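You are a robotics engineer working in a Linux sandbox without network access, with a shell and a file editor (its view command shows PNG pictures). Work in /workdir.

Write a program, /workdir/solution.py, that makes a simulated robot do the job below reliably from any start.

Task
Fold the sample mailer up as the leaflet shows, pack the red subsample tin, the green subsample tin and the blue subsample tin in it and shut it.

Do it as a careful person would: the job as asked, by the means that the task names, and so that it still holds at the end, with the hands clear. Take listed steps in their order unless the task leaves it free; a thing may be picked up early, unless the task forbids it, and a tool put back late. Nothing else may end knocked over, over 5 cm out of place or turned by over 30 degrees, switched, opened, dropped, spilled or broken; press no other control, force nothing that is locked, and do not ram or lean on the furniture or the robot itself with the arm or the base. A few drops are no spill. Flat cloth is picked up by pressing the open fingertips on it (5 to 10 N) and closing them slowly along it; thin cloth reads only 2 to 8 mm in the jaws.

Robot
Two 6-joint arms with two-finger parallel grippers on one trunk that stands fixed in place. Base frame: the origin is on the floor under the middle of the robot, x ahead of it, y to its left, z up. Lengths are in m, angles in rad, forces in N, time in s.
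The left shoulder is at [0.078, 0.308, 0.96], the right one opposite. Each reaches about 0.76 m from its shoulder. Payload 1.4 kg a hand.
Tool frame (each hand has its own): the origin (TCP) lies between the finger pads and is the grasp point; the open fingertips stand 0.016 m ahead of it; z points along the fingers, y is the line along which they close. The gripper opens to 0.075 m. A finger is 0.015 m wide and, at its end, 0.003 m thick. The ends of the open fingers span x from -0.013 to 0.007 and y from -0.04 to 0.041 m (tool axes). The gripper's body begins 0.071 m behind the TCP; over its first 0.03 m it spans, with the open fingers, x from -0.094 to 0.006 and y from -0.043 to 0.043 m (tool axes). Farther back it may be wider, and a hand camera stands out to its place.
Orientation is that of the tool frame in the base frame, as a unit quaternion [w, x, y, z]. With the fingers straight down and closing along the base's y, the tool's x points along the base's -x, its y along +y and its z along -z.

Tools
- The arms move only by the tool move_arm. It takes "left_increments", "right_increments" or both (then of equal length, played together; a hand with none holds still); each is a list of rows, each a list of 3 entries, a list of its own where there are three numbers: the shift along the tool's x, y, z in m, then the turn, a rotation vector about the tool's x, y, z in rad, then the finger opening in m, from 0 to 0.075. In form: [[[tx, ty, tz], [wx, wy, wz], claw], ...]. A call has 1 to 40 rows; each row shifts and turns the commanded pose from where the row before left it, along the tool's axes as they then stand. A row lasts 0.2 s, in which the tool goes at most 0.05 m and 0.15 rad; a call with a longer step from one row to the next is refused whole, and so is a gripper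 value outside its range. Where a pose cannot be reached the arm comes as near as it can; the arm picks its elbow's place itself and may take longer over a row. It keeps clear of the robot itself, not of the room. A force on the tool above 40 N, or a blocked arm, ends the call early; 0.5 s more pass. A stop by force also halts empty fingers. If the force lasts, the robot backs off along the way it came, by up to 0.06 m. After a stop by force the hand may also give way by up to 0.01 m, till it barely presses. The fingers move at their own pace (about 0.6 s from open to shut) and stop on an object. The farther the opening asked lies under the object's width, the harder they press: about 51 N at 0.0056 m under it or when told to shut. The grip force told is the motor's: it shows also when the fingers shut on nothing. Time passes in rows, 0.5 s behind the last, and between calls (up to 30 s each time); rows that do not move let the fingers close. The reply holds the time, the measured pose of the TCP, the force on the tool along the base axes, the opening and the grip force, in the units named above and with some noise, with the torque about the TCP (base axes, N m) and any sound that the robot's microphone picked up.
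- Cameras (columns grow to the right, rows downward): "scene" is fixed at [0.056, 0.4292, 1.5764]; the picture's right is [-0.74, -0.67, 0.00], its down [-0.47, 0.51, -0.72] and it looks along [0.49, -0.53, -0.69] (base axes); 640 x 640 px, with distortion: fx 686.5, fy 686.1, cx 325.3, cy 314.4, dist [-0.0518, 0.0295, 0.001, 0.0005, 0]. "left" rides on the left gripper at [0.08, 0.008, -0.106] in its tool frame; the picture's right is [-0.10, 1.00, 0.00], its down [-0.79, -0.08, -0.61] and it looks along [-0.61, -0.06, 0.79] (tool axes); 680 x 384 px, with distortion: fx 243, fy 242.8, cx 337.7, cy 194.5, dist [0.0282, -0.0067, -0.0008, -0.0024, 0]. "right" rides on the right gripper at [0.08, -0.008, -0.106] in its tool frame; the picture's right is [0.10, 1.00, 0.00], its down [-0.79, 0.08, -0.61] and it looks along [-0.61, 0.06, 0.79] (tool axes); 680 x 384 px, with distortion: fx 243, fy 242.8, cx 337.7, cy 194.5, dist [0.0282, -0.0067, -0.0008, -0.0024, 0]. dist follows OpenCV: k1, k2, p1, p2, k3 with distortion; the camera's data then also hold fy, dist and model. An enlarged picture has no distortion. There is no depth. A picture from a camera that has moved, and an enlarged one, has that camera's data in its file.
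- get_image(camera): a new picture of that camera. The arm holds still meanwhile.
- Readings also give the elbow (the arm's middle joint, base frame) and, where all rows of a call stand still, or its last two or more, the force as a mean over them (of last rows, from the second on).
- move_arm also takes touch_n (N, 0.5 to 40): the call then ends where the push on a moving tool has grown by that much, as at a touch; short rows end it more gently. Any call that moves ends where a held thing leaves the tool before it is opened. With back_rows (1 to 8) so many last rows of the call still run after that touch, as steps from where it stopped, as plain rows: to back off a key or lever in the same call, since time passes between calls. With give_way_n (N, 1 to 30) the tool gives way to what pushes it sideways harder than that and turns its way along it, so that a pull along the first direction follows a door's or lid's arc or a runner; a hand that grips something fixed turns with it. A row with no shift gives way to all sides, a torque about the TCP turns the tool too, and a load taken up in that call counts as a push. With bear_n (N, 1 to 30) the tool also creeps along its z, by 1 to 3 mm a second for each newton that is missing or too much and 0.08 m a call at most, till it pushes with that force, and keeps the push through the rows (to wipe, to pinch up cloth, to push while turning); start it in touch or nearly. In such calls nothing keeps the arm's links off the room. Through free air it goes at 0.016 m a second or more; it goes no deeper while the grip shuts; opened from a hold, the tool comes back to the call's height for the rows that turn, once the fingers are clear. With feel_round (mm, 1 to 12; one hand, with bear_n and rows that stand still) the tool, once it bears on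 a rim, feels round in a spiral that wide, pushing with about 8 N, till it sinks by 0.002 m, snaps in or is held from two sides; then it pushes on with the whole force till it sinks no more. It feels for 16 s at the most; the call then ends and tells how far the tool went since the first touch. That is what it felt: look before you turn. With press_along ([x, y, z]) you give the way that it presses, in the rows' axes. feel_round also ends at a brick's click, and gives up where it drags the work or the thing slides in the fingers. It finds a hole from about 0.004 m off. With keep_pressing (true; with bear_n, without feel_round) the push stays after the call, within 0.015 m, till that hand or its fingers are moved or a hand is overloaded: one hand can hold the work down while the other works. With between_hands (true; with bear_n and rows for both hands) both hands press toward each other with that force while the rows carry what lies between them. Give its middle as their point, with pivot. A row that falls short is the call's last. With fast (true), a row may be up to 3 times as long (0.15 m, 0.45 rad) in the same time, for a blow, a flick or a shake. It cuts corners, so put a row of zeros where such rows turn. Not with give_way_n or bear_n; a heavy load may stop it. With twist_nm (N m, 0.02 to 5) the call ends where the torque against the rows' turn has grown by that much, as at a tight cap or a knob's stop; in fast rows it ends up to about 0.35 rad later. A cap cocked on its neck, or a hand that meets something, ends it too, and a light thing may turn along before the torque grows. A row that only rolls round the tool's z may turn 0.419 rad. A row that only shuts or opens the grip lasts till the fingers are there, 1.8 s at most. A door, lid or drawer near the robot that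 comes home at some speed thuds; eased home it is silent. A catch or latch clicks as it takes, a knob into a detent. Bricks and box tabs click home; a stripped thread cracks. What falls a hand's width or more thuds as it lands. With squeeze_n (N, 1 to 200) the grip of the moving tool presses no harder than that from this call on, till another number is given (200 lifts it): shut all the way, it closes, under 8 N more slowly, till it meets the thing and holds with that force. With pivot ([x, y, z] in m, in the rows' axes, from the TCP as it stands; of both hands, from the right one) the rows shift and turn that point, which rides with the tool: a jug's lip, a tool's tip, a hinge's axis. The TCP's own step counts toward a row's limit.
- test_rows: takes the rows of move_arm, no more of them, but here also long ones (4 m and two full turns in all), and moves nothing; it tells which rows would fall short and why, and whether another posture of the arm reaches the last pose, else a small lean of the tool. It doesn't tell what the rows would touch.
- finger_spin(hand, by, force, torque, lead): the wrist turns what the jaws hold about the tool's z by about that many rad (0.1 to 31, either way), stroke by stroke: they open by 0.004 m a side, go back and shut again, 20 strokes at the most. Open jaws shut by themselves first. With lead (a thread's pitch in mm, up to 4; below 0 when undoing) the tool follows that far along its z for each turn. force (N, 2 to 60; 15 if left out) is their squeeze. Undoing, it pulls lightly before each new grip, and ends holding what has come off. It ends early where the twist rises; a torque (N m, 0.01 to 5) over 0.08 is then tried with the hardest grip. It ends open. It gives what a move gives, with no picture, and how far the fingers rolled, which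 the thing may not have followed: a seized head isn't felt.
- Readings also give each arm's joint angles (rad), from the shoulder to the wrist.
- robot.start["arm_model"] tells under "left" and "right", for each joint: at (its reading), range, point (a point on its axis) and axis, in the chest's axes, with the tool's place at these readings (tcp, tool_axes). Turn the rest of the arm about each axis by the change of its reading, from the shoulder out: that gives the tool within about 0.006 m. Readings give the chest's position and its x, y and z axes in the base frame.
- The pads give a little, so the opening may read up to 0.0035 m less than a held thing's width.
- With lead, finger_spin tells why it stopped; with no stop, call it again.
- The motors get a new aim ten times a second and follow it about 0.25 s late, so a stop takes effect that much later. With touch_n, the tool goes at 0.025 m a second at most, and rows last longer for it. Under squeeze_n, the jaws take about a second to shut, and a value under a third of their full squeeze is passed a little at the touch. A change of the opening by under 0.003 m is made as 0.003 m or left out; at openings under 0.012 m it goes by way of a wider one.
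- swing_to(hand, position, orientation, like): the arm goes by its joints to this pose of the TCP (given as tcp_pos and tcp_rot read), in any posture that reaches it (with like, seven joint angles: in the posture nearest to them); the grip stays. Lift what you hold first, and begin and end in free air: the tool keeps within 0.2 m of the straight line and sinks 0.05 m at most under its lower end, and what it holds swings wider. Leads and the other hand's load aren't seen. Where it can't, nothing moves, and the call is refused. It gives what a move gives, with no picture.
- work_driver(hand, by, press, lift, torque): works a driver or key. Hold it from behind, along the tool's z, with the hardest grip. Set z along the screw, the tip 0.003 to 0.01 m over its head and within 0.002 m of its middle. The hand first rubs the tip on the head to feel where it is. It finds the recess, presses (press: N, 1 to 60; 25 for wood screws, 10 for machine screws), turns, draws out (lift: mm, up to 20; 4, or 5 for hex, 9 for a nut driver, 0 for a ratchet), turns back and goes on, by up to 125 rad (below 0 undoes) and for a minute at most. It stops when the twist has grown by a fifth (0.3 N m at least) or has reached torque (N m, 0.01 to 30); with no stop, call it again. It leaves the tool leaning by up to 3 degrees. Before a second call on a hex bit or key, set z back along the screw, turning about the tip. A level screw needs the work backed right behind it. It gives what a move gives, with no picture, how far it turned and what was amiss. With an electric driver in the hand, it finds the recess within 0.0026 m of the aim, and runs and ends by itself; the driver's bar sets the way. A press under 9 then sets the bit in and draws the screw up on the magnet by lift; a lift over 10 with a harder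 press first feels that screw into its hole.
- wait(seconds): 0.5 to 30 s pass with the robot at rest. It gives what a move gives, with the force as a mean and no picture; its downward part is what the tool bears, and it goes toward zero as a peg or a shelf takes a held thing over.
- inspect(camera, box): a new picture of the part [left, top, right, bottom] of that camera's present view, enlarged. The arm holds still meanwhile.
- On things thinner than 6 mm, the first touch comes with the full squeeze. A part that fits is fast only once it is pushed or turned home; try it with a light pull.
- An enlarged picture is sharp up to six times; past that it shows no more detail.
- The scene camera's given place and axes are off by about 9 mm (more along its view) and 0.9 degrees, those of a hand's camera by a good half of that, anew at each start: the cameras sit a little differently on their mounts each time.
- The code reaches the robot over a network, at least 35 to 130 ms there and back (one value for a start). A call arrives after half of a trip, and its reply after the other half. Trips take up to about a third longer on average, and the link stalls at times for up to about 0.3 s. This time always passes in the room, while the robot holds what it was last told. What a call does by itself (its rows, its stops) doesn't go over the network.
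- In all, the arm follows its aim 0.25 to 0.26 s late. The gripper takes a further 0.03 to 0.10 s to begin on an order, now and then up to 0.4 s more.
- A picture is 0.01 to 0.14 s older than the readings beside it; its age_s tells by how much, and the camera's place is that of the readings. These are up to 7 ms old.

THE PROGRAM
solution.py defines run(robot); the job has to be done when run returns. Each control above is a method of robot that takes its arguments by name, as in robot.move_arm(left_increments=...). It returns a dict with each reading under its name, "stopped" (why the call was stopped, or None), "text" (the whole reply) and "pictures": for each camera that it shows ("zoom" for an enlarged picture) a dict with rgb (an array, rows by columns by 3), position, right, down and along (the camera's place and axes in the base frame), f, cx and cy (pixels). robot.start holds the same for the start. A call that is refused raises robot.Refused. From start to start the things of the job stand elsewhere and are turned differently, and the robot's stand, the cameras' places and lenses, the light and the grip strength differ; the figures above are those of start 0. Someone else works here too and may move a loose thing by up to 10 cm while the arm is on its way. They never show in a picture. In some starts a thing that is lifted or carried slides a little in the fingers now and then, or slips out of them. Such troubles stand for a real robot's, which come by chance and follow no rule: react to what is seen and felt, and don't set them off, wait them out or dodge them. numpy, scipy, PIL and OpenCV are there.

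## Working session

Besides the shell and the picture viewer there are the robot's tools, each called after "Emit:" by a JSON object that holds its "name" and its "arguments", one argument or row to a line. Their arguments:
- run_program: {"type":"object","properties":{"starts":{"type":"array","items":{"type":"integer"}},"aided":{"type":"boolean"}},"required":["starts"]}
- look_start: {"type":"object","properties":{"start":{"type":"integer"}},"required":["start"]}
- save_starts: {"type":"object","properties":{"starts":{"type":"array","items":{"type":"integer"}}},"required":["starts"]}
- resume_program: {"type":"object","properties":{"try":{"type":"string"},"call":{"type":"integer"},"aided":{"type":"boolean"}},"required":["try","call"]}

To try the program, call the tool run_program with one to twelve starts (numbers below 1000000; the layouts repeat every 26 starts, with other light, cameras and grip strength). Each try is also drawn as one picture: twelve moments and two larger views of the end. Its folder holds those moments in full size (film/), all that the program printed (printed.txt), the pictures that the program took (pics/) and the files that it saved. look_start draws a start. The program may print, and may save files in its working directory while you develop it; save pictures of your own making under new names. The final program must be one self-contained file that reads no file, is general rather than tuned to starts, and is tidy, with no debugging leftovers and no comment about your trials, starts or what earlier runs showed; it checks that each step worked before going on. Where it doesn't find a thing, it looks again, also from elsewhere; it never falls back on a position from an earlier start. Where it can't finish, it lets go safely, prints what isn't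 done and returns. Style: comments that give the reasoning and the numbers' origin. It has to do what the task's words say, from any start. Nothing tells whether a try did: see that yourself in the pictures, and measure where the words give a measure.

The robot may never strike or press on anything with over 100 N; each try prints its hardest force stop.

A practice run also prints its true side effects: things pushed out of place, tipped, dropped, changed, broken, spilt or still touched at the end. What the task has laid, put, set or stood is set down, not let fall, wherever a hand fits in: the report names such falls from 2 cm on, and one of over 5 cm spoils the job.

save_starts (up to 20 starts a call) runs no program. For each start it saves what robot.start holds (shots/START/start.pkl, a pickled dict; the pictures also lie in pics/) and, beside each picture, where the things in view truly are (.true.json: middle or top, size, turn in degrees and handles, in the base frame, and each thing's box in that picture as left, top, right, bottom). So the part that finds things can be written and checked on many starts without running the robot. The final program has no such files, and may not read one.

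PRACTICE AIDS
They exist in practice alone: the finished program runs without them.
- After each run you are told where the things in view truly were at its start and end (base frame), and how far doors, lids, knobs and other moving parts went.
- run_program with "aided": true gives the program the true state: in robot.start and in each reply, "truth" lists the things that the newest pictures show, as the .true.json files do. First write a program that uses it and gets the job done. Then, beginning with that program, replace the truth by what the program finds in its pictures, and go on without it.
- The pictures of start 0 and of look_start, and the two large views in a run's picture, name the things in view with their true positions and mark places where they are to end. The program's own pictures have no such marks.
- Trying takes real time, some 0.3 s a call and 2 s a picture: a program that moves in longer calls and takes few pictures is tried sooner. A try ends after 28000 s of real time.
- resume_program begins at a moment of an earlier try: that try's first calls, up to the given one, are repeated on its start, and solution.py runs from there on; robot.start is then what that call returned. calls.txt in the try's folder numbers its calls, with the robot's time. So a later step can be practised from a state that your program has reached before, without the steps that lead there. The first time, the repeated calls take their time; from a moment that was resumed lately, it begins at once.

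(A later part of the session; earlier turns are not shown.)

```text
truly, at the start (base frame, m): sample mailer middle [0.463, 0.139, 0.741], turned -122.0 degrees; subsample tin middle [0.721, 0.241, 0.749], turned -27.0 degrees; sample mailer inside top [0.466, 0.137, 0.743], turned -122.0 degrees; subsample tin middle [0.544, 0.466, 0.749], turned 164.0 degrees; subsample tin middle [0.571, -0.214, 0.749], turned 26.0 degrees; sample mailer right inner wall middle [0.364, -0.019, 0.741], turned to -0.0 degrees (shut 90.0, open 0.0); sample mailer left front ear middle [0.455, 0.277, 0.741], turned to -0.0 degrees (shut 90.0, open 0.0); sample mailer right wall top middle [0.381, 0.008, 0.741], turned to -0.0 degrees (shut 90.0, open 0.0); sample mailer right front ear middle [0.336, 0.086, 0.741], turned to -0.0 degrees (shut 90.0, open 0.0); sample mailer right outer wall middle [0.398, 0.035, 0.741], turned to -0.0 degrees (shut 90.0, open 0.0); sample mailer front wall middle [0.395, 0.182, 0.741], turned to 0.0 degrees (shut 90.0, open 0.0); sample mailer left outer wall middle [0.528, 0.243, 0.741], turned to -0.0 degrees (shut 90.0, open 0.0); sample mailer left wall top middle [0.545, 0.271, 0.741], turned to -0.0 degrees (shut 90.0, open 0.0); sample mailer left inner wall middle [0.562, 0.297, 0.741], turned to -0.0 degrees (shut 90.0, open 0.0); sample mailer right back ear middle [0.47, 0.002, 0.741], turned to 0.0 degrees (shut 90.0, open 0.0); sample mailer left back ear middle [0.59, 0.193, 0.741], turned to 0.0 degrees (shut 90.0, open 0.0)
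truly, at the end (base frame, m): sample mailer middle [0.415, -0.038, 0.741], turned -95.0 degrees; subsample tin middle [0.411, -0.039, 0.752], turned -117.0 degrees; sample mailer inside top [0.419, -0.038, 0.743], turned -95.0 degrees; subsample tin middle [0.414, 0.009, 0.752], turned 52.0 degrees; subsample tin middle [0.408, -0.089, 0.752], turned 83.0 degrees; sample mailer right wall top middle [0.407, -0.128, 0.799], turned to 94.0 degrees (shut 90.0, open 0.0); sample mailer left wall top middle [0.423, 0.052, 0.799], turned to 94.0 degrees (shut 90.0, open 0.0); sample mailer right front ear middle [0.378, -0.125, 0.769], turned to 89.4 degrees (shut 90.0, open 0.0); sample mailer right outer wall middle [0.407, -0.131, 0.771], turned to 89.5 degrees (shut 90.0, open 0.0); sample mailer right inner wall middle [0.408, -0.124, 0.771], turned to 85.3 degrees (shut 90.0, open 0.0); sample mailer right lid wing middle [0.409, -0.118, 0.776], turned to 95.1 degrees (shut 90.0, open 0.0); sample mailer left front ear middle [0.393, 0.055, 0.769], turned to 89.4 degrees (shut 90.0, open 0.0); sample mailer left outer wall middle [0.423, 0.055, 0.771], turned to 89.5 degrees (shut 90.0, open 0.0); sample mailer left inner wall middle [0.422, 0.048, 0.771], turned to 85.3 degrees (shut 90.0, open 0.0); sample mailer left lid wing middle [0.423, 0.042, 0.776], turned to 93.9 degrees (shut 90.0, open 0.0); sample mailer lid middle [0.415, -0.038, 0.797], turned to 91.5 degrees (shut 90.0, open 0.0)
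truly, parts that move: sample mailer right inner wall turns from 90 (shut) to 0 (open) degrees: -0 at the start, -0 to 107.7 on the way, 85.3 at the end; sample mailer left front ear turns from 90 (shut) to 0 (open) degrees: -0 at the start, -0 to 141.7 on the way, 89.4 at the end; sample mailer right wall top turns from 90 (shut) to 0 (open) degrees: -0 at the start, -0.7 to 98.5 on the way, 94 at the end; sample mailer right front ear turns from 90 (shut) to 0 (open) degrees: -0 at the start, -0 to 137.7 on the way, 89.4 at the end; sample mailer right outer wall turns from 90 (shut) to 0 (open) degrees: -0 at the start, -0.2 to 90.5 on the way, 89.5 at the end; sample mailer front wall turns from 90 (shut) to 0 (open) degrees: 0 at the start, 0 to 108.1 on the way, 89.3 at the end; sample mailer left outer wall turns from 90 (shut) to 0 (open) degrees: -0 at the start, -0.2 to 90.5 on the way, 89.5 at the end; sample mailer left wall top turns from 90 (shut) to 0 (open) degrees: -0 at the start, -0.9 to 95 on the way, 94 at the end
Could not put the blue tin aside yet: the blue tin is not where it was.
The mailer is folded, packed and shut.

start 418: the program ran to its end; ended at 1410 s after 780 calls; force stops 0; side effects: none; picture: runs/160_start418/film.png
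truly, at the start (base frame, m): sample mailer middle [0.401, -0.128, 0.741], turned -103.0 degrees; subsample tin middle [0.583, 0.07, 0.749], turned -150.0 degrees; sample mailer inside top [0.405, -0.129, 0.743], turned -103.0 degrees; subsample tin middle [0.53, 0.172, 0.749], turned 168.0 degrees; subsample tin middle [0.588, -0.329, 0.749], turned 92.0 degrees; sample mailer right front ear middle [0.298, -0.219, 0.741], turned to -0.0 degrees (shut 90.0, open 0.0); sample mailer right outer wall middle [0.373, -0.247, 0.741], turned to -0.0 degrees (shut 90.0, open 0.0); sample mailer right wall top middle [0.365, -0.279, 0.741], turned to -0.0 degrees (shut 90.0, open 0.0); sample mailer front wall middle [0.323, -0.11, 0.741], turned to 0.0 degrees (shut 90.0, open 0.0); sample mailer right inner wall middle [0.358, -0.309, 0.741], turned to -0.0 degrees (shut 90.0, open 0.0); sample mailer right back ear middle [0.452, -0.256, 0.741], turned to 0.0 degrees (shut 90.0, open 0.0); sample mailer back wall middle [0.479, -0.147, 0.741], turned to -0.0 degrees (shut 90.0, open 0.0); sample mailer left front ear middle [0.35, 0.0, 0.741], turned to -0.0 degrees (shut 90.0, open 0.0); sample mailer right lid wing middle [0.533, -0.265, 0.741], turned to 0.0 degrees (shut 90.0, open 0.0); sample mailer left outer wall middle [0.429, -0.009, 0.741], turned to -0.0 degrees (shut 90.0, open 0.0); sample mailer lid middle [0.556, -0.165, 0.741], turned to -0.0 degrees (shut 90.0, open 0.0)
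truly, at the end (base frame, m): sample mailer middle [0.413, -0.032, 0.741], turned -94.0 degrees; subsample tin middle [0.411, -0.034, 0.752], turned 142.0 degrees; sample mailer inside top [0.417, -0.032, 0.743], turned -94.0 degrees; subsample tin middle [0.413, 0.016, 0.752], turned 91.0 degrees; subsample tin middle [0.409, -0.081, 0.752], turned -178.0 degrees; sample mailer right wall top middle [0.406, -0.122, 0.799], turned to 93.7 degrees (shut 90.0, open 0.0); sample mailer left wall top middle [0.42, 0.058, 0.799], turned to 93.8 degrees (shut 90.0, open 0.0); sample mailer right front ear middle [0.377, -0.12, 0.769], turned to 89.4 degrees (shut 90.0, open 0.0); sample mailer right outer wall middle [0.406, -0.125, 0.771], turned to 89.5 degrees (shut 90.0, open 0.0); sample mailer right inner wall middle [0.406, -0.118, 0.771], turned to 85.5 degrees (shut 90.0, open 0.0); sample mailer left front ear middle [0.391, 0.06, 0.769], turned to 89.4 degrees (shut 90.0, open 0.0); sample mailer right lid wing middle [0.408, -0.112, 0.776], turned to 94.3 degrees (shut 90.0, open 0.0); sample mailer left outer wall middle [0.42, 0.061, 0.771], turned to 89.5 degrees (shut 90.0, open 0.0); sample mailer left inner wall middle [0.42, 0.054, 0.771], turned to 85.5 degrees (shut 90.0, open 0.0); sample mailer left lid wing middle [0.42, 0.048, 0.776], turned to 94.3 degrees (shut 90.0, open 0.0); sample mailer lid middle [0.413, -0.032, 0.797], turned to 91.5 degrees (shut 90.0, open 0.0)
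truly, parts that move: sample mailer right front ear turns from 90 (shut) to 0 (open) degrees: -0 at the start, -0 to 138.5 on the way, 89.4 at the end; sample mailer right outer wall turns from 90 (shut) to 0 (open) degrees: -0 at the start, -0.1 to 90.5 on the way, 89.5 at the end; sample mailer right wall top turns from 90 (shut) to 0 (open) degrees: -0 at the start, -0.9 to 98.4 on the way, 93.7 at the end; sample mailer front wall turns from 90 (shut) to 0 (open) degrees: 0 at the start, 0 to 104.7 on the way, 89.3 at the end; sample mailer right inner wall turns from 90 (shut) to 0 (open) degrees: -0 at the start, -0 to 110.9 on the way, 85.5 at the end; sample mailer right back ear turns from 90 (shut) to 0 (open) degrees: 0 at the start, -74.4 to 135.9 on the way, 89.5 at the end; sample mailer back wall turns from 90 (shut) to 0 (open) degrees: -0 at the start, -0.1 to 161.4 on the way, 91.2 at the end; sample mailer left front ear turns from 90 (shut) to 0 (open) degrees: -0 at the start, -0 to 135.8 on the way, 89.4 at the end
The mailer is folded, packed and shut.

start 419: the program ran to its end; ended at 1409 s after 809 calls; force stops 0; side effects: none; picture: runs/160_start419/film.png
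truly, at the start (base frame, m): sample mailer middle [0.466, -0.072, 0.741], turned -98.0 degrees; subsample tin middle [0.501, 0.233, 0.749], turned 121.0 degrees; sample mailer inside top [0.47, -0.072, 0.743], turned -98.0 degrees; subsample tin middle [0.524, 0.308, 0.749], turned -115.0 degrees; subsample tin middle [0.641, -0.327, 0.749], turned -10.0 degrees; sample mailer right front ear middle [0.373, -0.172, 0.741], turned to -0.0 degrees (shut 90.0, open 0.0); sample mailer right outer wall middle [0.45, -0.193, 0.741], turned to -0.0 degrees (shut 90.0, open 0.0); sample mailer front wall middle [0.387, -0.061, 0.741], turned to 0.0 degrees (shut 90.0, open 0.0); sample mailer left front ear middle [0.403, 0.05, 0.741], turned to -0.0 degrees (shut 90.0, open 0.0); sample mailer right wall top middle [0.445, -0.225, 0.741], turned to -0.0 degrees (shut 90.0, open 0.0); sample mailer right inner wall middle [0.441, -0.256, 0.741], turned to -0.0 degrees (shut 90.0, open 0.0); sample mailer right back ear middle [0.529, -0.194, 0.741], turned to 0.0 degrees (shut 90.0, open 0.0); sample mailer left wall top middle [0.487, 0.082, 0.741], turned to -0.0 degrees (shut 90.0, open 0.0); sample mailer left inner wall middle [0.492, 0.113, 0.741], turned to -0.0 degrees (shut 90.0, open 0.0); sample mailer left outer wall middle [0.483, 0.05, 0.741], turned to -0.0 degrees (shut 90.0, open 0.0); sample mailer back wall middle [0.546, -0.083, 0.741], turned to -0.0 degrees (shut 90.0, open 0.0)
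truly, at the end (base frame, m): sample mailer middle [0.409, -0.034, 0.741], turned -95.0 degrees; subsample tin middle [0.406, -0.035, 0.752], turned 117.0 degrees; sample mailer inside top [0.413, -0.035, 0.743], turned -95.0 degrees; subsample tin middle [0.411, 0.017, 0.752], turned 150.0 degrees; subsample tin middle [0.401, -0.084, 0.752], turned 75.0 degrees; sample mailer right wall top middle [0.402, -0.124, 0.799], turned to 93.6 degrees (shut 90.0, open 0.0); sample mailer left wall top middle [0.417, 0.055, 0.799], turned to 93.6 degrees (shut 90.0, open 0.0); sample mailer right outer wall middle [0.401, -0.128, 0.771], turned to 89.5 degrees (shut 90.0, open 0.0); sample mailer right front ear middle [0.372, -0.122, 0.769], turned to 89.4 degrees (shut 90.0, open 0.0); sample mailer right inner wall middle [0.402, -0.121, 0.771], turned to 85.7 degrees (shut 90.0, open 0.0); sample mailer right lid wing middle [0.404, -0.114, 0.776], turned to 95.1 degrees (shut 90.0, open 0.0); sample mailer left front ear middle [0.387, 0.058, 0.769], turned to 89.4 degrees (shut 90.0, open 0.0); sample mailer left outer wall middle [0.417, 0.059, 0.771], turned to 89.5 degrees (shut 90.0, open 0.0); sample mailer left inner wall middle [0.416, 0.052, 0.771], turned to 85.7 degrees (shut 90.0, open 0.0); sample mailer left lid wing middle [0.417, 0.046, 0.776], turned to 94.4 degrees (shut 90.0, open 0.0); sample mailer lid middle [0.41, -0.034, 0.797], turned to 91.5 degrees (shut 90.0, open 0.0)
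truly, parts that move: sample mailer right front ear turns from 90 (shut) to 0 (open) degrees: -0 at the start, -0 to 138.6 on the way, 89.4 at the end; sample mailer right outer wall turns from 90 (shut) to 0 (open) degrees: -0 at the start, -0.2 to 90.4 on the way, 89.5 at the end; sample mailer front wall turns from 90 (shut) to 0 (open) degrees: 0 at the start, 0 to 102.2 on the way, 89.3 at the end; sample mailer left front ear turns from 90 (shut) to 0 (open) degrees: -0 at the start, -0 to 133.5 on the way, 89.4 at the end; sample mailer right wall top turns from 90 (shut) to 0 (open) degrees: -0 at the start, -0.6 to 95 on the way, 93.6 at the end; sample mailer right inner wall turns from 90 (shut) to 0 (open) degrees: -0 at the start, -0 to 111.9 on the way, 85.7 at the end; sample mailer right back ear turns from 90 (shut) to 0 (open) degrees: 0 at the start, -70.7 to 137 on the way, 89.5 at the end; sample mailer left wall top turns from 90 (shut) to 0 (open) degrees: -0 at the start, -0.9 to 94.9 on the way, 93.6 at the end
Could not pack the red tin yet: a tin slipped out of the fingers.
The mailer is folded, packed and shut.

start 420: the program ran to its end; ended at 1412 s after 822 calls; force stops 0; side effects: none; picture: runs/160_start420/film.png
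truly, at the start (base frame, m): sample mailer middle [0.371, -0.073, 0.741], turned -80.0 degrees; subsample tin middle [0.492, 0.24, 0.749], turned 175.0 degrees; sample mailer inside top [0.375, -0.073, 0.743], turned -80.0 degrees; subsample tin middle [0.472, 0.141, 0.749], turned 151.0 degrees; subsample tin middle [0.467, -0.323, 0.749], turned -48.0 degrees; sample mailer left inner wall middle [0.338, 0.11, 0.741], turned to -0.0 degrees (shut 90.0, open 0.0); sample mailer left wall top middle [0.344, 0.079, 0.741], turned to -0.0 degrees (shut 90.0, open 0.0); sample mailer left outer wall middle [0.35, 0.047, 0.741], turned to -0.0 degrees (shut 90.0, open 0.0); sample mailer left front ear middle [0.274, 0.023, 0.741], turned to -0.0 degrees (shut 90.0, open 0.0); sample mailer left back ear middle [0.429, 0.051, 0.741], turned to 0.0 degrees (shut 90.0, open 0.0); sample mailer right front ear middle [0.313, -0.198, 0.741], turned to -0.0 degrees (shut 90.0, open 0.0); sample mailer front wall middle [0.292, -0.088, 0.741], turned to 0.0 degrees (shut 90.0, open 0.0); sample mailer right outer wall middle [0.393, -0.194, 0.741], turned to -0.0 degrees (shut 90.0, open 0.0); sample mailer right wall top middle [0.399, -0.226, 0.741], turned to -0.0 degrees (shut 90.0, open 0.0); sample mailer right inner wall middle [0.404, -0.257, 0.741], turned to -0.0 degrees (shut 90.0, open 0.0); sample mailer left lid wing middle [0.51, 0.056, 0.741], turned to 0.0 degrees (shut 90.0, open 0.0)
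truly, at the end (base frame, m): sample mailer middle [0.41, -0.032, 0.741], turned -94.0 degrees; subsample tin middle [0.408, -0.032, 0.752], turned 93.0 degrees; sample mailer inside top [0.414, -0.032, 0.743], turned -94.0 degrees; subsample tin middle [0.412, 0.019, 0.752], turned 78.0 degrees; subsample tin middle [0.406, -0.082, 0.752], turned 40.0 degrees; sample mailer right wall top middle [0.404, -0.122, 0.799], turned to 93.7 degrees (shut 90.0, open 0.0); sample mailer left wall top middle [0.416, 0.058, 0.799], turned to 93.5 degrees (shut 90.0, open 0.0); sample mailer right front ear middle [0.375, -0.12, 0.769], turned to 89.4 degrees (shut 90.0, open 0.0); sample mailer right outer wall middle [0.404, -0.125, 0.771], turned to 89.5 degrees (shut 90.0, open 0.0); sample mailer left front ear middle [0.387, 0.06, 0.769], turned to 89.4 degrees (shut 90.0, open 0.0); sample mailer right inner wall middle [0.404, -0.118, 0.771], turned to 85.6 degrees (shut 90.0, open 0.0); sample mailer right lid wing middle [0.406, -0.112, 0.776], turned to 94.7 degrees (shut 90.0, open 0.0); sample mailer left outer wall middle [0.416, 0.062, 0.771], turned to 89.5 degrees (shut 90.0, open 0.0); sample mailer left inner wall middle [0.416, 0.055, 0.771], turned to 85.8 degrees (shut 90.0, open 0.0); sample mailer left lid wing middle [0.417, 0.049, 0.776], turned to 93.9 degrees (shut 90.0, open 0.0); sample mailer lid middle [0.41, -0.032, 0.797], turned to 91.5 degrees (shut 90.0, open 0.0)
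truly, parts that move: sample mailer left inner wall turns from 90 (shut) to 0 (open) degrees: -0 at the start, -0 to 111.2 on the way, 85.8 at the end; sample mailer left wall top turns from 90 (shut) to 0 (open) degrees: -0 at the start, -1.2 to 94.7 on the way, 93.5 at the end; sample mailer left outer wall turns from 90 (shut) to 0 (open) degrees: -0 at the start, -0.1 to 90.6 on the way, 89.5 at the end; sample mailer left front ear turns from 90 (shut) to 0 (open) degrees: -0 at the start, -0 to 134.1 on the way, 89.4 at the end; sample mailer left back ear turns from 90 (shut) to 0 (open) degrees: 0 at the start, -75.3 to 136 on the way, 89.5 at the end; sample mailer right front ear turns from 90 (shut) to 0 (open) degrees: -0 at the start, -0 to 135.3 on the way, 89.4 at the end; sample mailer front wall turns from 90 (shut) to 0 (open) degrees: 0 at the start, 0 to 103.4 on the way, 89.3 at the end; sample mailer right outer wall turns from 90 (shut) to 0 (open) degrees: -0 at the start, -0.1 to 90.4 on the way, 89.5 at the end
Could not pack the blue tin yet: the blue tin is not where it was.
The mailer is folded, packed and shut.

start 421: the program ran to its end; ended at 1300 s after 756 calls; force stops 0; side effects: none; picture: runs/160_start421/film.png
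truly, at the start (base frame, m): sample mailer middle [0.412, -0.148, 0.741], turned -98.0 degrees; subsample tin middle [0.417, 0.148, 0.749], turned -19.0 degrees; sample mailer inside top [0.416, -0.148, 0.743], turned -98.0 degrees; subsample tin middle [0.615, 0.015, 0.749], turned 25.0 degrees; subsample tin middle [0.436, -0.438, 0.749], turned 172.0 degrees; sample mailer right front ear middle [0.318, -0.248, 0.741], turned to -0.0 degrees (shut 90.0, open 0.0); sample mailer right outer wall middle [0.395, -0.269, 0.741], turned to -0.0 degrees (shut 90.0, open 0.0); sample mailer right wall top middle [0.391, -0.301, 0.741], turned to -0.0 degrees (shut 90.0, open 0.0); sample mailer right inner wall middle [0.387, -0.332, 0.741], turned to -0.0 degrees (shut 90.0, open 0.0); sample mailer front wall middle [0.332, -0.137, 0.741], turned to 0.0 degrees (shut 90.0, open 0.0); sample mailer left front ear middle [0.349, -0.025, 0.741], turned to -0.0 degrees (shut 90.0, open 0.0); sample mailer right back ear middle [0.475, -0.27, 0.741], turned to 0.0 degrees (shut 90.0, open 0.0); sample mailer left inner wall middle [0.437, 0.037, 0.741], turned to -0.0 degrees (shut 90.0, open 0.0); sample mailer left wall top middle [0.433, 0.006, 0.741], turned to -0.0 degrees (shut 90.0, open 0.0); sample mailer left outer wall middle [0.428, -0.026, 0.741], turned to -0.0 degrees (shut 90.0, open 0.0); sample mailer back wall middle [0.492, -0.158, 0.741], turned to -0.0 degrees (shut 90.0, open 0.0)
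truly, at the end (base frame, m): sample mailer middle [0.417, -0.041, 0.741], turned -96.0 degrees; subsample tin middle [0.415, -0.041, 0.752], turned -89.0 degrees; sample mailer inside top [0.421, -0.042, 0.743], turned -96.0 degrees; subsample tin middle [0.419, 0.007, 0.752], turned -44.0 degrees; subsample tin middle [0.411, -0.093, 0.752], turned -86.0 degrees; sample mailer right wall top middle [0.407, -0.131, 0.799], turned to 94.2 degrees (shut 90.0, open 0.0); sample mailer left wall top middle [0.427, 0.048, 0.799], turned to 94.1 degrees (shut 90.0, open 0.0); sample mailer right outer wall middle [0.407, -0.134, 0.771], turned to 89.5 degrees (shut 90.0, open 0.0); sample mailer right front ear middle [0.378, -0.128, 0.769], turned to 89.4 degrees (shut 90.0, open 0.0); sample mailer right inner wall middle [0.408, -0.127, 0.771], turned to 85.1 degrees (shut 90.0, open 0.0); sample mailer left front ear middle [0.398, 0.052, 0.769], turned to 89.4 degrees (shut 90.0, open 0.0); sample mailer right lid wing middle [0.409, -0.121, 0.776], turned to 93.9 degrees (shut 90.0, open 0.0); sample mailer left outer wall middle [0.427, 0.052, 0.771], turned to 89.5 degrees (shut 90.0, open 0.0); sample mailer left inner wall middle [0.426, 0.045, 0.771], turned to 85.2 degrees (shut 90.0, open 0.0); sample mailer left lid wing middle [0.427, 0.039, 0.776], turned to 94.3 degrees (shut 90.0, open 0.0); sample mailer lid middle [0.417, -0.041, 0.797], turned to 91.5 degrees (shut 90.0, open 0.0)
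truly, parts that move: sample mailer right front ear turns from 90 (shut) to 0 (open) degrees: -0 at the start, -0 to 137.9 on the way, 89.4 at the end; sample mailer right outer wall turns from 90 (shut) to 0 (open) degrees: -0 at the start, -0.1 to 90.5 on the way, 89.5 at the end; sample mailer right wall top turns from 90 (shut) to 0 (open) degrees: -0 at the start, -1 to 98.4 on the way, 94.2 at the end; sample mailer right inner wall turns from 90 (shut) to 0 (open) degrees: -0 at the start, -0 to 110.9 on the way, 85.1 at the end; sample mailer front wall turns from 90 (shut) to 0 (open) degrees: 0 at the start, 0 to 100.1 on the way, 89.3 at the end; sample mailer left front ear turns from 90 (shut) to 0 (open) degrees: -0 at the start, -0 to 137.7 on the way, 89.4 at the end; sample mailer right back ear turns from 90 (shut) to 0 (open) degrees: 0 at the start, -72 to 136.2 on the way, 89.5 at the end; sample mailer left inner wall turns from 90 (shut) to 0 (open) degrees: -0 at the start, -0 to 110.9 on the way, 85.2 at the end
The mailer is folded, packed and shut.

start 422: the program ran to its end; ended at 1393 s after 805 calls; force stops 0; side effects: none; picture: runs/160_start422/film.png
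truly, at the start (base frame, m): sample mailer middle [0.418, 0.04, 0.741], turned -91.0 degrees; subsample tin middle [0.558, 0.263, 0.749], turned 108.0 degrees; sample mailer inside top [0.422, 0.04, 0.743], turned -91.0 degrees; subsample tin middle [0.688, 0.297, 0.749], turned 148.0 degrees; subsample tin middle [0.597, -0.231, 0.749], turned 139.0 degrees; sample mailer right front ear middle [0.338, -0.071, 0.741], turned to -0.0 degrees (shut 90.0, open 0.0); sample mailer right wall top middle [0.417, -0.114, 0.741], turned to -0.0 degrees (shut 90.0, open 0.0); sample mailer right outer wall middle [0.417, -0.082, 0.741], turned to -0.0 degrees (shut 90.0, open 0.0); sample mailer right inner wall middle [0.416, -0.146, 0.741], turned to -0.0 degrees (shut 90.0, open 0.0); sample mailer front wall middle [0.338, 0.041, 0.741], turned to -0.0 degrees (shut 90.0, open 0.0); sample mailer right back ear middle [0.496, -0.073, 0.741], turned to 0.0 degrees (shut 90.0, open 0.0); sample mailer left front ear middle [0.34, 0.154, 0.741], turned to -0.0 degrees (shut 90.0, open 0.0); sample mailer left inner wall middle [0.42, 0.227, 0.741], turned to -0.0 degrees (shut 90.0, open 0.0); sample mailer back wall middle [0.499, 0.04, 0.741], turned to -0.0 degrees (shut 90.0, open 0.0); sample mailer left wall top middle [0.419, 0.195, 0.741], turned to -0.0 degrees (shut 90.0, open 0.0); sample mailer left outer wall middle [0.419, 0.163, 0.741], turned to -0.0 degrees (shut 90.0, open 0.0)
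truly, at the end (base frame, m): sample mailer middle [0.423, -0.034, 0.741], turned -95.0 degrees; subsample tin middle [0.42, -0.033, 0.752], turned 21.0 degrees; sample mailer inside top [0.427, -0.034, 0.743], turned -95.0 degrees; subsample tin middle [0.427, 0.017, 0.752], turned 54.0 degrees; subsample tin middle [0.418, -0.081, 0.752], turned -145.0 degrees; sample mailer right wall top middle [0.415, -0.123, 0.799], turned to 93.6 degrees (shut 90.0, open 0.0); sample mailer left wall top middle [0.43, 0.056, 0.799], turned to 93.4 degrees (shut 90.0, open 0.0); sample mailer right front ear middle [0.386, -0.121, 0.769], turned to 89.4 degrees (shut 90.0, open 0.0); sample mailer right outer wall middle [0.415, -0.127, 0.771], turned to 89.5 degrees (shut 90.0, open 0.0); sample mailer right inner wall middle [0.416, -0.12, 0.771], turned to 85.7 degrees (shut 90.0, open 0.0); sample mailer right lid wing middle [0.417, -0.114, 0.776], turned to 95.0 degrees (shut 90.0, open 0.0); sample mailer left front ear middle [0.4, 0.059, 0.769], turned to 89.4 degrees (shut 90.0, open 0.0); sample mailer left outer wall middle [0.43, 0.06, 0.771], turned to 89.5 degrees (shut 90.0, open 0.0); sample mailer left inner wall middle [0.429, 0.053, 0.771], turned to 85.9 degrees (shut 90.0, open 0.0); sample mailer left lid wing middle [0.43, 0.047, 0.776], turned to 94.1 degrees (shut 90.0, open 0.0); sample mailer lid middle [0.423, -0.034, 0.797], turned to 91.5 degrees (shut 90.0, open 0.0)
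truly, parts that move: sample mailer right front ear turns from 90 (shut) to 0 (open) degrees: -0 at the start, -0 to 136.7 on the way, 89.4 at the end; sample mailer right wall top turns from 90 (shut) to 0 (open) degrees: -0 at the start, -1 to 94.9 on the way, 93.6 at the end; sample mailer right outer wall turns from 90 (shut) to 0 (open) degrees: -0 at the start, -0.1 to 90.4 on the way, 89.5 at the end; sample mailer right inner wall turns from 90 (shut) to 0 (open) degrees: -0 at the start, -0 to 109.6 on the way, 85.7 at the end; sample mailer front wall turns from 90 (shut) to 0 (open) degrees: -0 at the start, -0 to 103.2 on the way, 89.3 at the end; sample mailer right back ear turns from 90 (shut) to 0 (open) degrees: 0 at the start, -69.1 to 137.8 on the way, 89.5 at the end; sample mailer left front ear turns from 90 (shut) to 0 (open) degrees: -0 at the start, -0 to 137.5 on the way, 89.4 at the end; sample mailer left inner wall turns from 90 (shut) to 0 (open) degrees: -0 at the start, -0 to 111.7 on the way, 85.9 at the end
Could not put the blue tin aside yet: the blue tin is not where it was.
The mailer is folded, packed and shut.

start 423: the program ran to its end; ended at 1380 s after 763 calls; force stops 0; side effects: none; picture: runs/160_start423/film.png
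truly, at the start (base frame, m): sample mailer middle [0.431, -0.236, 0.741], turned -79.0 degrees; subsample tin middle [0.626, -0.026, 0.749], turned 157.0 degrees; sample mailer inside top [0.435, -0.236, 0.743], turned -79.0 degrees; subsample tin middle [0.658, 0.099, 0.749], turned 166.0 degrees; subsample tin middle [0.379, -0.482, 0.749], turned 156.0 degrees; sample mailer front wall middle [0.352, -0.252, 0.741], turned to 0.0 degrees (shut 90.0, open 0.0); sample mailer right front ear middle [0.375, -0.362, 0.741], turned to -0.0 degrees (shut 90.0, open 0.0); sample mailer left front ear middle [0.332, -0.141, 0.741], turned to -0.0 degrees (shut 90.0, open 0.0); sample mailer right outer wall middle [0.454, -0.357, 0.741], turned to -0.0 degrees (shut 90.0, open 0.0); sample mailer right wall top middle [0.461, -0.388, 0.741], turned to -0.0 degrees (shut 90.0, open 0.0); sample mailer left outer wall middle [0.408, -0.116, 0.741], turned to -0.0 degrees (shut 90.0, open 0.0); sample mailer right inner wall middle [0.467, -0.419, 0.741], turned to -0.0 degrees (shut 90.0, open 0.0); sample mailer back wall middle [0.51, -0.221, 0.741], turned to -0.0 degrees (shut 90.0, open 0.0); sample mailer left wall top middle [0.402, -0.084, 0.741], turned to -0.0 degrees (shut 90.0, open 0.0); sample mailer right back ear middle [0.53, -0.332, 0.741], turned to 0.0 degrees (shut 90.0, open 0.0); sample mailer left inner wall middle [0.396, -0.053, 0.741], turned to -0.0 degrees (shut 90.0, open 0.0)
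truly, at the end (base frame, m): sample mailer middle [0.421, -0.032, 0.741], turned -94.0 degrees; subsample tin middle [0.418, -0.035, 0.752], turned 92.0 degrees; sample mailer inside top [0.425, -0.032, 0.743], turned -94.0 degrees; subsample tin middle [0.421, 0.01, 0.752], turned 93.0 degrees; subsample tin middle [0.414, -0.082, 0.752], turned -89.0 degrees; sample mailer right wall top middle [0.414, -0.122, 0.799], turned to 93.6 degrees (shut 90.0, open 0.0); sample mailer left wall top middle [0.428, 0.058, 0.799], turned to 93.5 degrees (shut 90.0, open 0.0); sample mailer left front ear middle [0.398, 0.06, 0.769], turned to 89.4 degrees (shut 90.0, open 0.0); sample mailer right front ear middle [0.384, -0.12, 0.769], turned to 89.4 degrees (shut 90.0, open 0.0); sample mailer right outer wall middle [0.413, -0.125, 0.771], turned to 89.5 degrees (shut 90.0, open 0.0); sample mailer left outer wall middle [0.428, 0.061, 0.771], turned to 89.5 degrees (shut 90.0, open 0.0); sample mailer right inner wall middle [0.414, -0.118, 0.771], turned to 85.7 degrees (shut 90.0, open 0.0); sample mailer right lid wing middle [0.415, -0.112, 0.776], turned to 94.9 degrees (shut 90.0, open 0.0); sample mailer left inner wall middle [0.427, 0.054, 0.771], turned to 85.8 degrees (shut 90.0, open 0.0); sample mailer left lid wing middle [0.428, 0.047, 0.776], turned to 96.5 degrees (shut 90.0, open 0.0); sample mailer lid middle [0.421, -0.032, 0.797], turned to 91.5 degrees (shut 90.0, open 0.0)
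truly, parts that move: sample mailer front wall turns from 90 (shut) to 0 (open) degrees: 0 at the start, 0 to 104.9 on the way, 89.3 at the end; sample mailer right front ear turns from 90 (shut) to 0 (open) degrees: -0 at the start, -0 to 140.3 on the way, 89.4 at the end; sample mailer left front ear turns from 90 (shut) to 0 (open) degrees: -0 at the start, -0 to 141 on the way, 89.4 at the end; sample mailer right outer wall turns from 90 (shut) to 0 (open) degrees: -0 at the start, -0.1 to 90.5 on the way, 89.5 at the end; sample mailer right wall top turns from 90 (shut) to 0 (open) degrees: -0 at the start, -0.5 to 98.6 on the way, 93.6 at the end; sample mailer left outer wall turns from 90 (shut) to 0 (open) degrees: -0 at the start, -0.1 to 90.4 on the way, 89.5 at the end; sample mailer right inner wall turns from 90 (shut) to 0 (open) degrees: -0 at the start, -0 to 111.2 on the way, 85.7 at the end; sample mailer back wall turns from 90 (shut) to 0 (open) degrees: -0 at the start, -0 to 160.1 on the way, 91.2 at the end
The mailer is folded, packed and shut.
```

View /workdir/runs/160_start412/film.png

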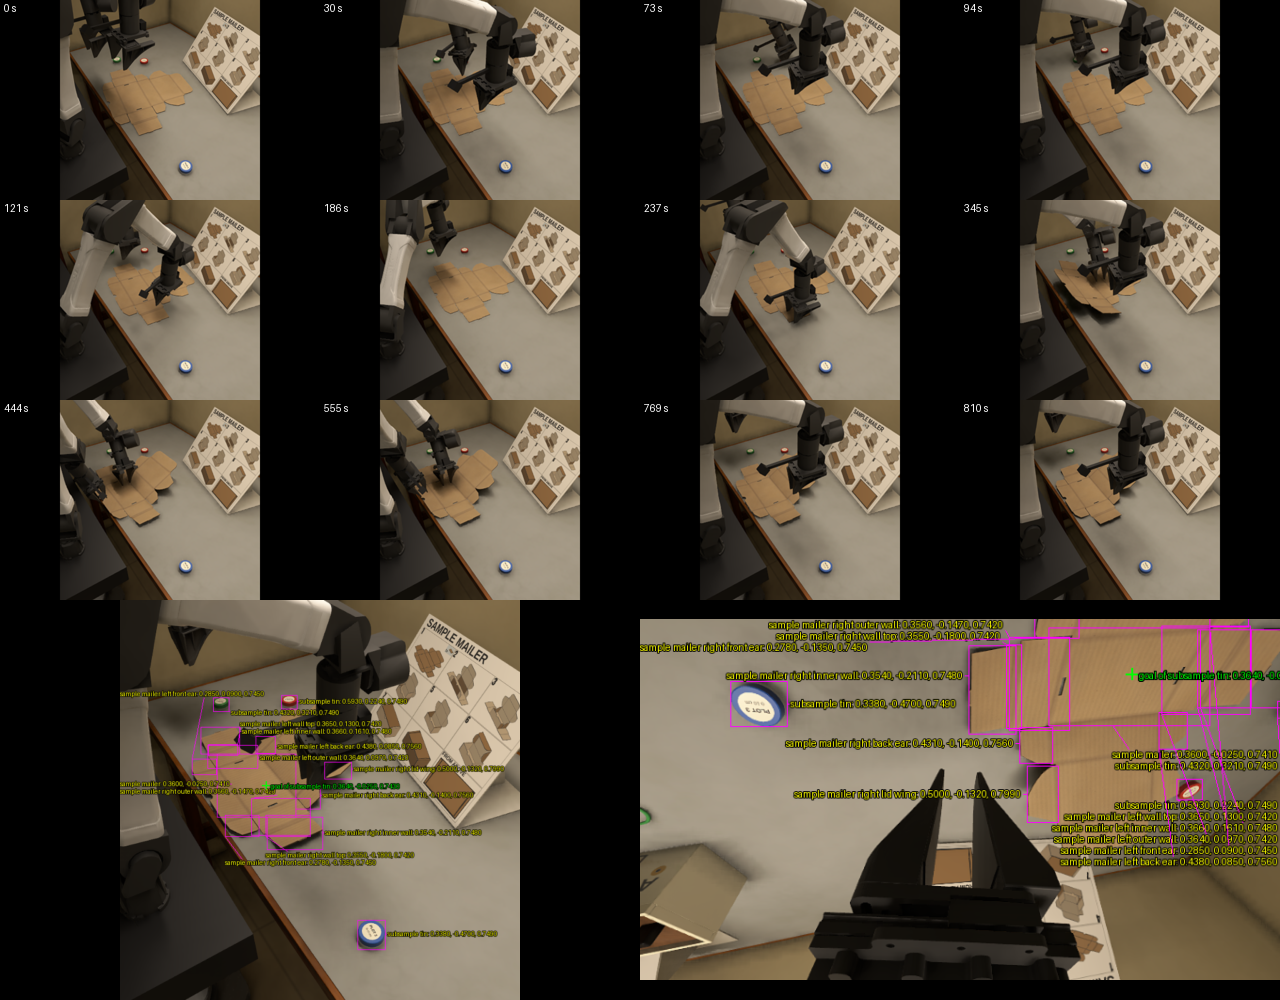

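```bash
cd /workdir && cp solution.py old/final_160.py && rm -rf old/src_160 && cp -r src old/src_160 && sed -n 255,345p src/e_hands.py; wc -l runs/160_start412/calls.txt; cut -c1-220 runs/160_start412/calls.txt | sed -n 255,330p
```

```text
        side = self.arms[hand].side
        self.pry(hand, (side * 157, -24), (side, 0), 0, 58, 38, 11)
        self.look({f"{hand} inner": 12})

    def pry_front(self):
        self.pry("right", (35, -42), (0, -1), 90, 67, 22, 18)
        self.look({"front": 7})

    def low_front(self):
        """The front wall's angle for a finger that is to get under it. Small ones look up to 6 degrees too large."""
        return max(self.mailer.angles["front"] - 6, 5)

    def slip_under(self, under):
        """Slide the right hand's near finger along the table to an aim under the front wall.

        Pushed tip first, a finger that bears on the table jams there, so then it goes a little higher.
        """
        arm, back = self.arms["right"], self.mailer.axes[:, 1]
        before = under.shifted(-0.013 * back)
        self.rig.travel({"right": before.shifted(0.06 * UP)})
        self.rig.move({"right": before.shifted(0.006 * UP)})
        self.rig.settle("right")
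        for up in (0, 0.0015, 0.003):
            self.rig.move({"right": before.shifted(up * UP)}, step=0.004)
            if arm.force[2] < 5:    # in free air it reads up to 4 N
                self.rig.move({"right": under.shifted(up * UP)}, step=0.004)
                if (under.tip - arm.tip) @ back < 0.007:
                    return

    def crack_back(self):
        """Pin the back wall and lift the base by its front wall, which leaves the back wall at 30 degrees."""
        mailer = self.mailer
        self.press_down(-45, 85, -22, 0, 0.03, 20)
        across, back = mailer.axes[:, 0], mailer.axes[:, 1]
        axes, hinge = mailer.hand(90, 8, -25), mailer.at(0, 51.5, 1.4)

        def lift(angle, front, effort=1):
            tilted, tilt = mailer.folded({"front": front}), rot(across, -angle)
            tilted.frames["base"] = tilt @ mailer.axes, hinge + tilt @ (mailer.at(0, 0, 1.4) - hinge)
            edge = tilted.on("front", 65, -109.3)
            inward = unit(mailer.at(65, 51.5, 0) - edge)
            push = (np.interp(angle, (25, 60), (2.5, 0.8)) * inward
                    + np.interp(angle, (10, 30), (2.2, 1.2)) * np.cross(across, inward))
            return fork(tilted, axes, 19, effort * push, 65, 0.04)

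        front = self.low_front()
        under = lift(0, front, 0)
        self.slip_under(under)
        path = [under.but(push=2 * back), lift(0, max(front + 5, 15)), lift(3, max(front + 6, 22))]
        self.rig.follow("right", path + [lift(angle, 22) for angle in (10, 20, 30, 40, 50, 60, 73)],
                        most=2.5, within=0.005, step=0.008)
        self.rig.wait(2)
        out = lift(30, front, 0)
        self.rig.move({"right": [lift(72, 20, 0), lift(50, 15, 0), out, out.shifted(-0.025 * back),
                                 out.shifted(0.05 * UP - 0.025 * back)]}, step=0.02)
        self.stand_back("right")
        # Bent like this, the blank would lie as well on its lid: the left hand puts the base down.
        self.press_down(-40, 25, -27, 0, 0.036, 22)
        self.look({"back": 26, "front": 10})

    # -- front and back wall

    def raise_front(self):
        """Hook a finger under the front wall and swing it to 104 degrees; it comes to rest at 50."""
        mailer = self.mailer
        self.press_down(-40, 25, -27, 0, 0.036, 22)
        back, first, opening = mailer.axes[:, 1], self.low_front(), 0.026

        def swing(angle, effort=1):
            bent = mailer.folded({"front": angle})
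            room = bent.on("front", 40, -109.3)[0] - 0.235      # between the hand's camera and the robot's shelf
            axes = mailer.hand(90, np.interp(angle, (40, 90), (12, 28)), -np.interp(room, (0.04, 0.085), (20, 40)))
            push = effort * bent.frame("front")[0] @ [0, np.interp(angle, (20, 50), (1.5, 0)),
                                                      np.interp(angle - first, (0, 10, 40), (1.5, 3.5, 3.2))]
            at_edge = fork(bent, axes, np.interp(angle, (10, 50), (8, 10)), push, 40, opening)
            on_face = Aim(bent.on("front", 40, -99.5, -1.4) + jaw_line(axes, back) * opening / 2, axes, opening, push)
            return at_edge.toward(on_face, np.interp(angle, (40, 55), (0, 1)))

        self.slip_under(swing(first, 0).shifted(0.0015 * UP))       # by now the gap is 8 mm or more
        self.rig.move({"right": self.arms["right"].aim.but(push=1.5 * back)})
        if self.rig.crank("right", swing, first, 50) > 40:
            self.rig.crank("right", swing, 50, 104, lead=16)
            self.rig.move({"right": [swing(angle, 0) for angle in (90, 70, 55)]}, step=0.015)
        out = swing(40, 0)
        self.rig.move({"right": [out, out.shifted(-0.015 * back), out.shifted(0.04 * UP - 0.015 * back)]}, step=0.015)
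        self.look({"front": 50})

    def raise_back(self):
        """Swing the back wall over by the lid's right wing and press it flat, so that it rests upright."""
        self.press_down(-30, -2, -18, -11, 0.0, 20)
        mailer = self.look()
479 runs/160_start412/calls.txt
255 451.9 s move_arm
256 452.9 s move_arm
257 454.4 s move_arm
258 456.0 s move_arm
259 456.8 s swing_to
260 461.0 s move_arm
261 461.1 s inspect
262 461.2 s inspect
263 468.4 s move_arm
264 470.4 s move_arm
265 471.2 s move_arm
266 472.1 s move_arm
267 472.9 s move_arm
268 475.7 s move_arm
269 479.8 s move_arm
270 480.8 s move_arm
271 481.8 s swing_to
272 482.6 s swing_to
273 484.0 s move_arm
274 485.0 s move_arm
275 485.9 s move_arm
276 486.7 s swing_to
277 487.6 s move_arm
278 488.5 s swing_to
279 489.6 s move_arm
280 491.0 s move_arm
281 492.6 s move_arm
282 498.0 s move_arm
283 498.1 s inspect
284 498.3 s inspect
285 504.9 s move_arm
286 506.9 s move_arm
287 507.8 s move_arm
288 508.6 s move_arm
289 511.4 s move_arm
290 512.3 s swing_to
291 516.1 s move_arm
292 517.1 s move_arm
293 518.0 s swing_to
294 518.9 s swing_to
295 520.3 s move_arm
296 521.5 s move_arm
297 522.3 s move_arm
298 523.1 s swing_to
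299 524.0 s swing_to
300 524.8 s move_arm
301 525.6 s swing_to
302 526.5 s swing_to
303 527.5 s move_arm
304 528.9 s move_arm
305 530.5 s move_arm
306 535.6 s move_arm
307 535.7 s inspect
308 535.9 s inspect
309 542.5 s move_arm
310 544.5 s move_arm
311 545.3 s move_arm
312 546.1 s move_arm
313 547.0 s move_arm
314 547.9 s move_arm
315 550.7 s move_arm
316 554.7 s move_arm
317 555.8 s move_arm
318 556.7 s swing_to
319 557.5 s swing_to
320 558.9 s move_arm
321 560.0 s move_arm
322 560.8 s move_arm
323 561.6 s swing_to
324 562.6 s move_arm
325 563.4 s swing_to
326 564.5 s move_arm
327 565.9 s move_arm
328 567.6 s move_arm
329 572.7 s move_arm
330 572.9 s inspect
```

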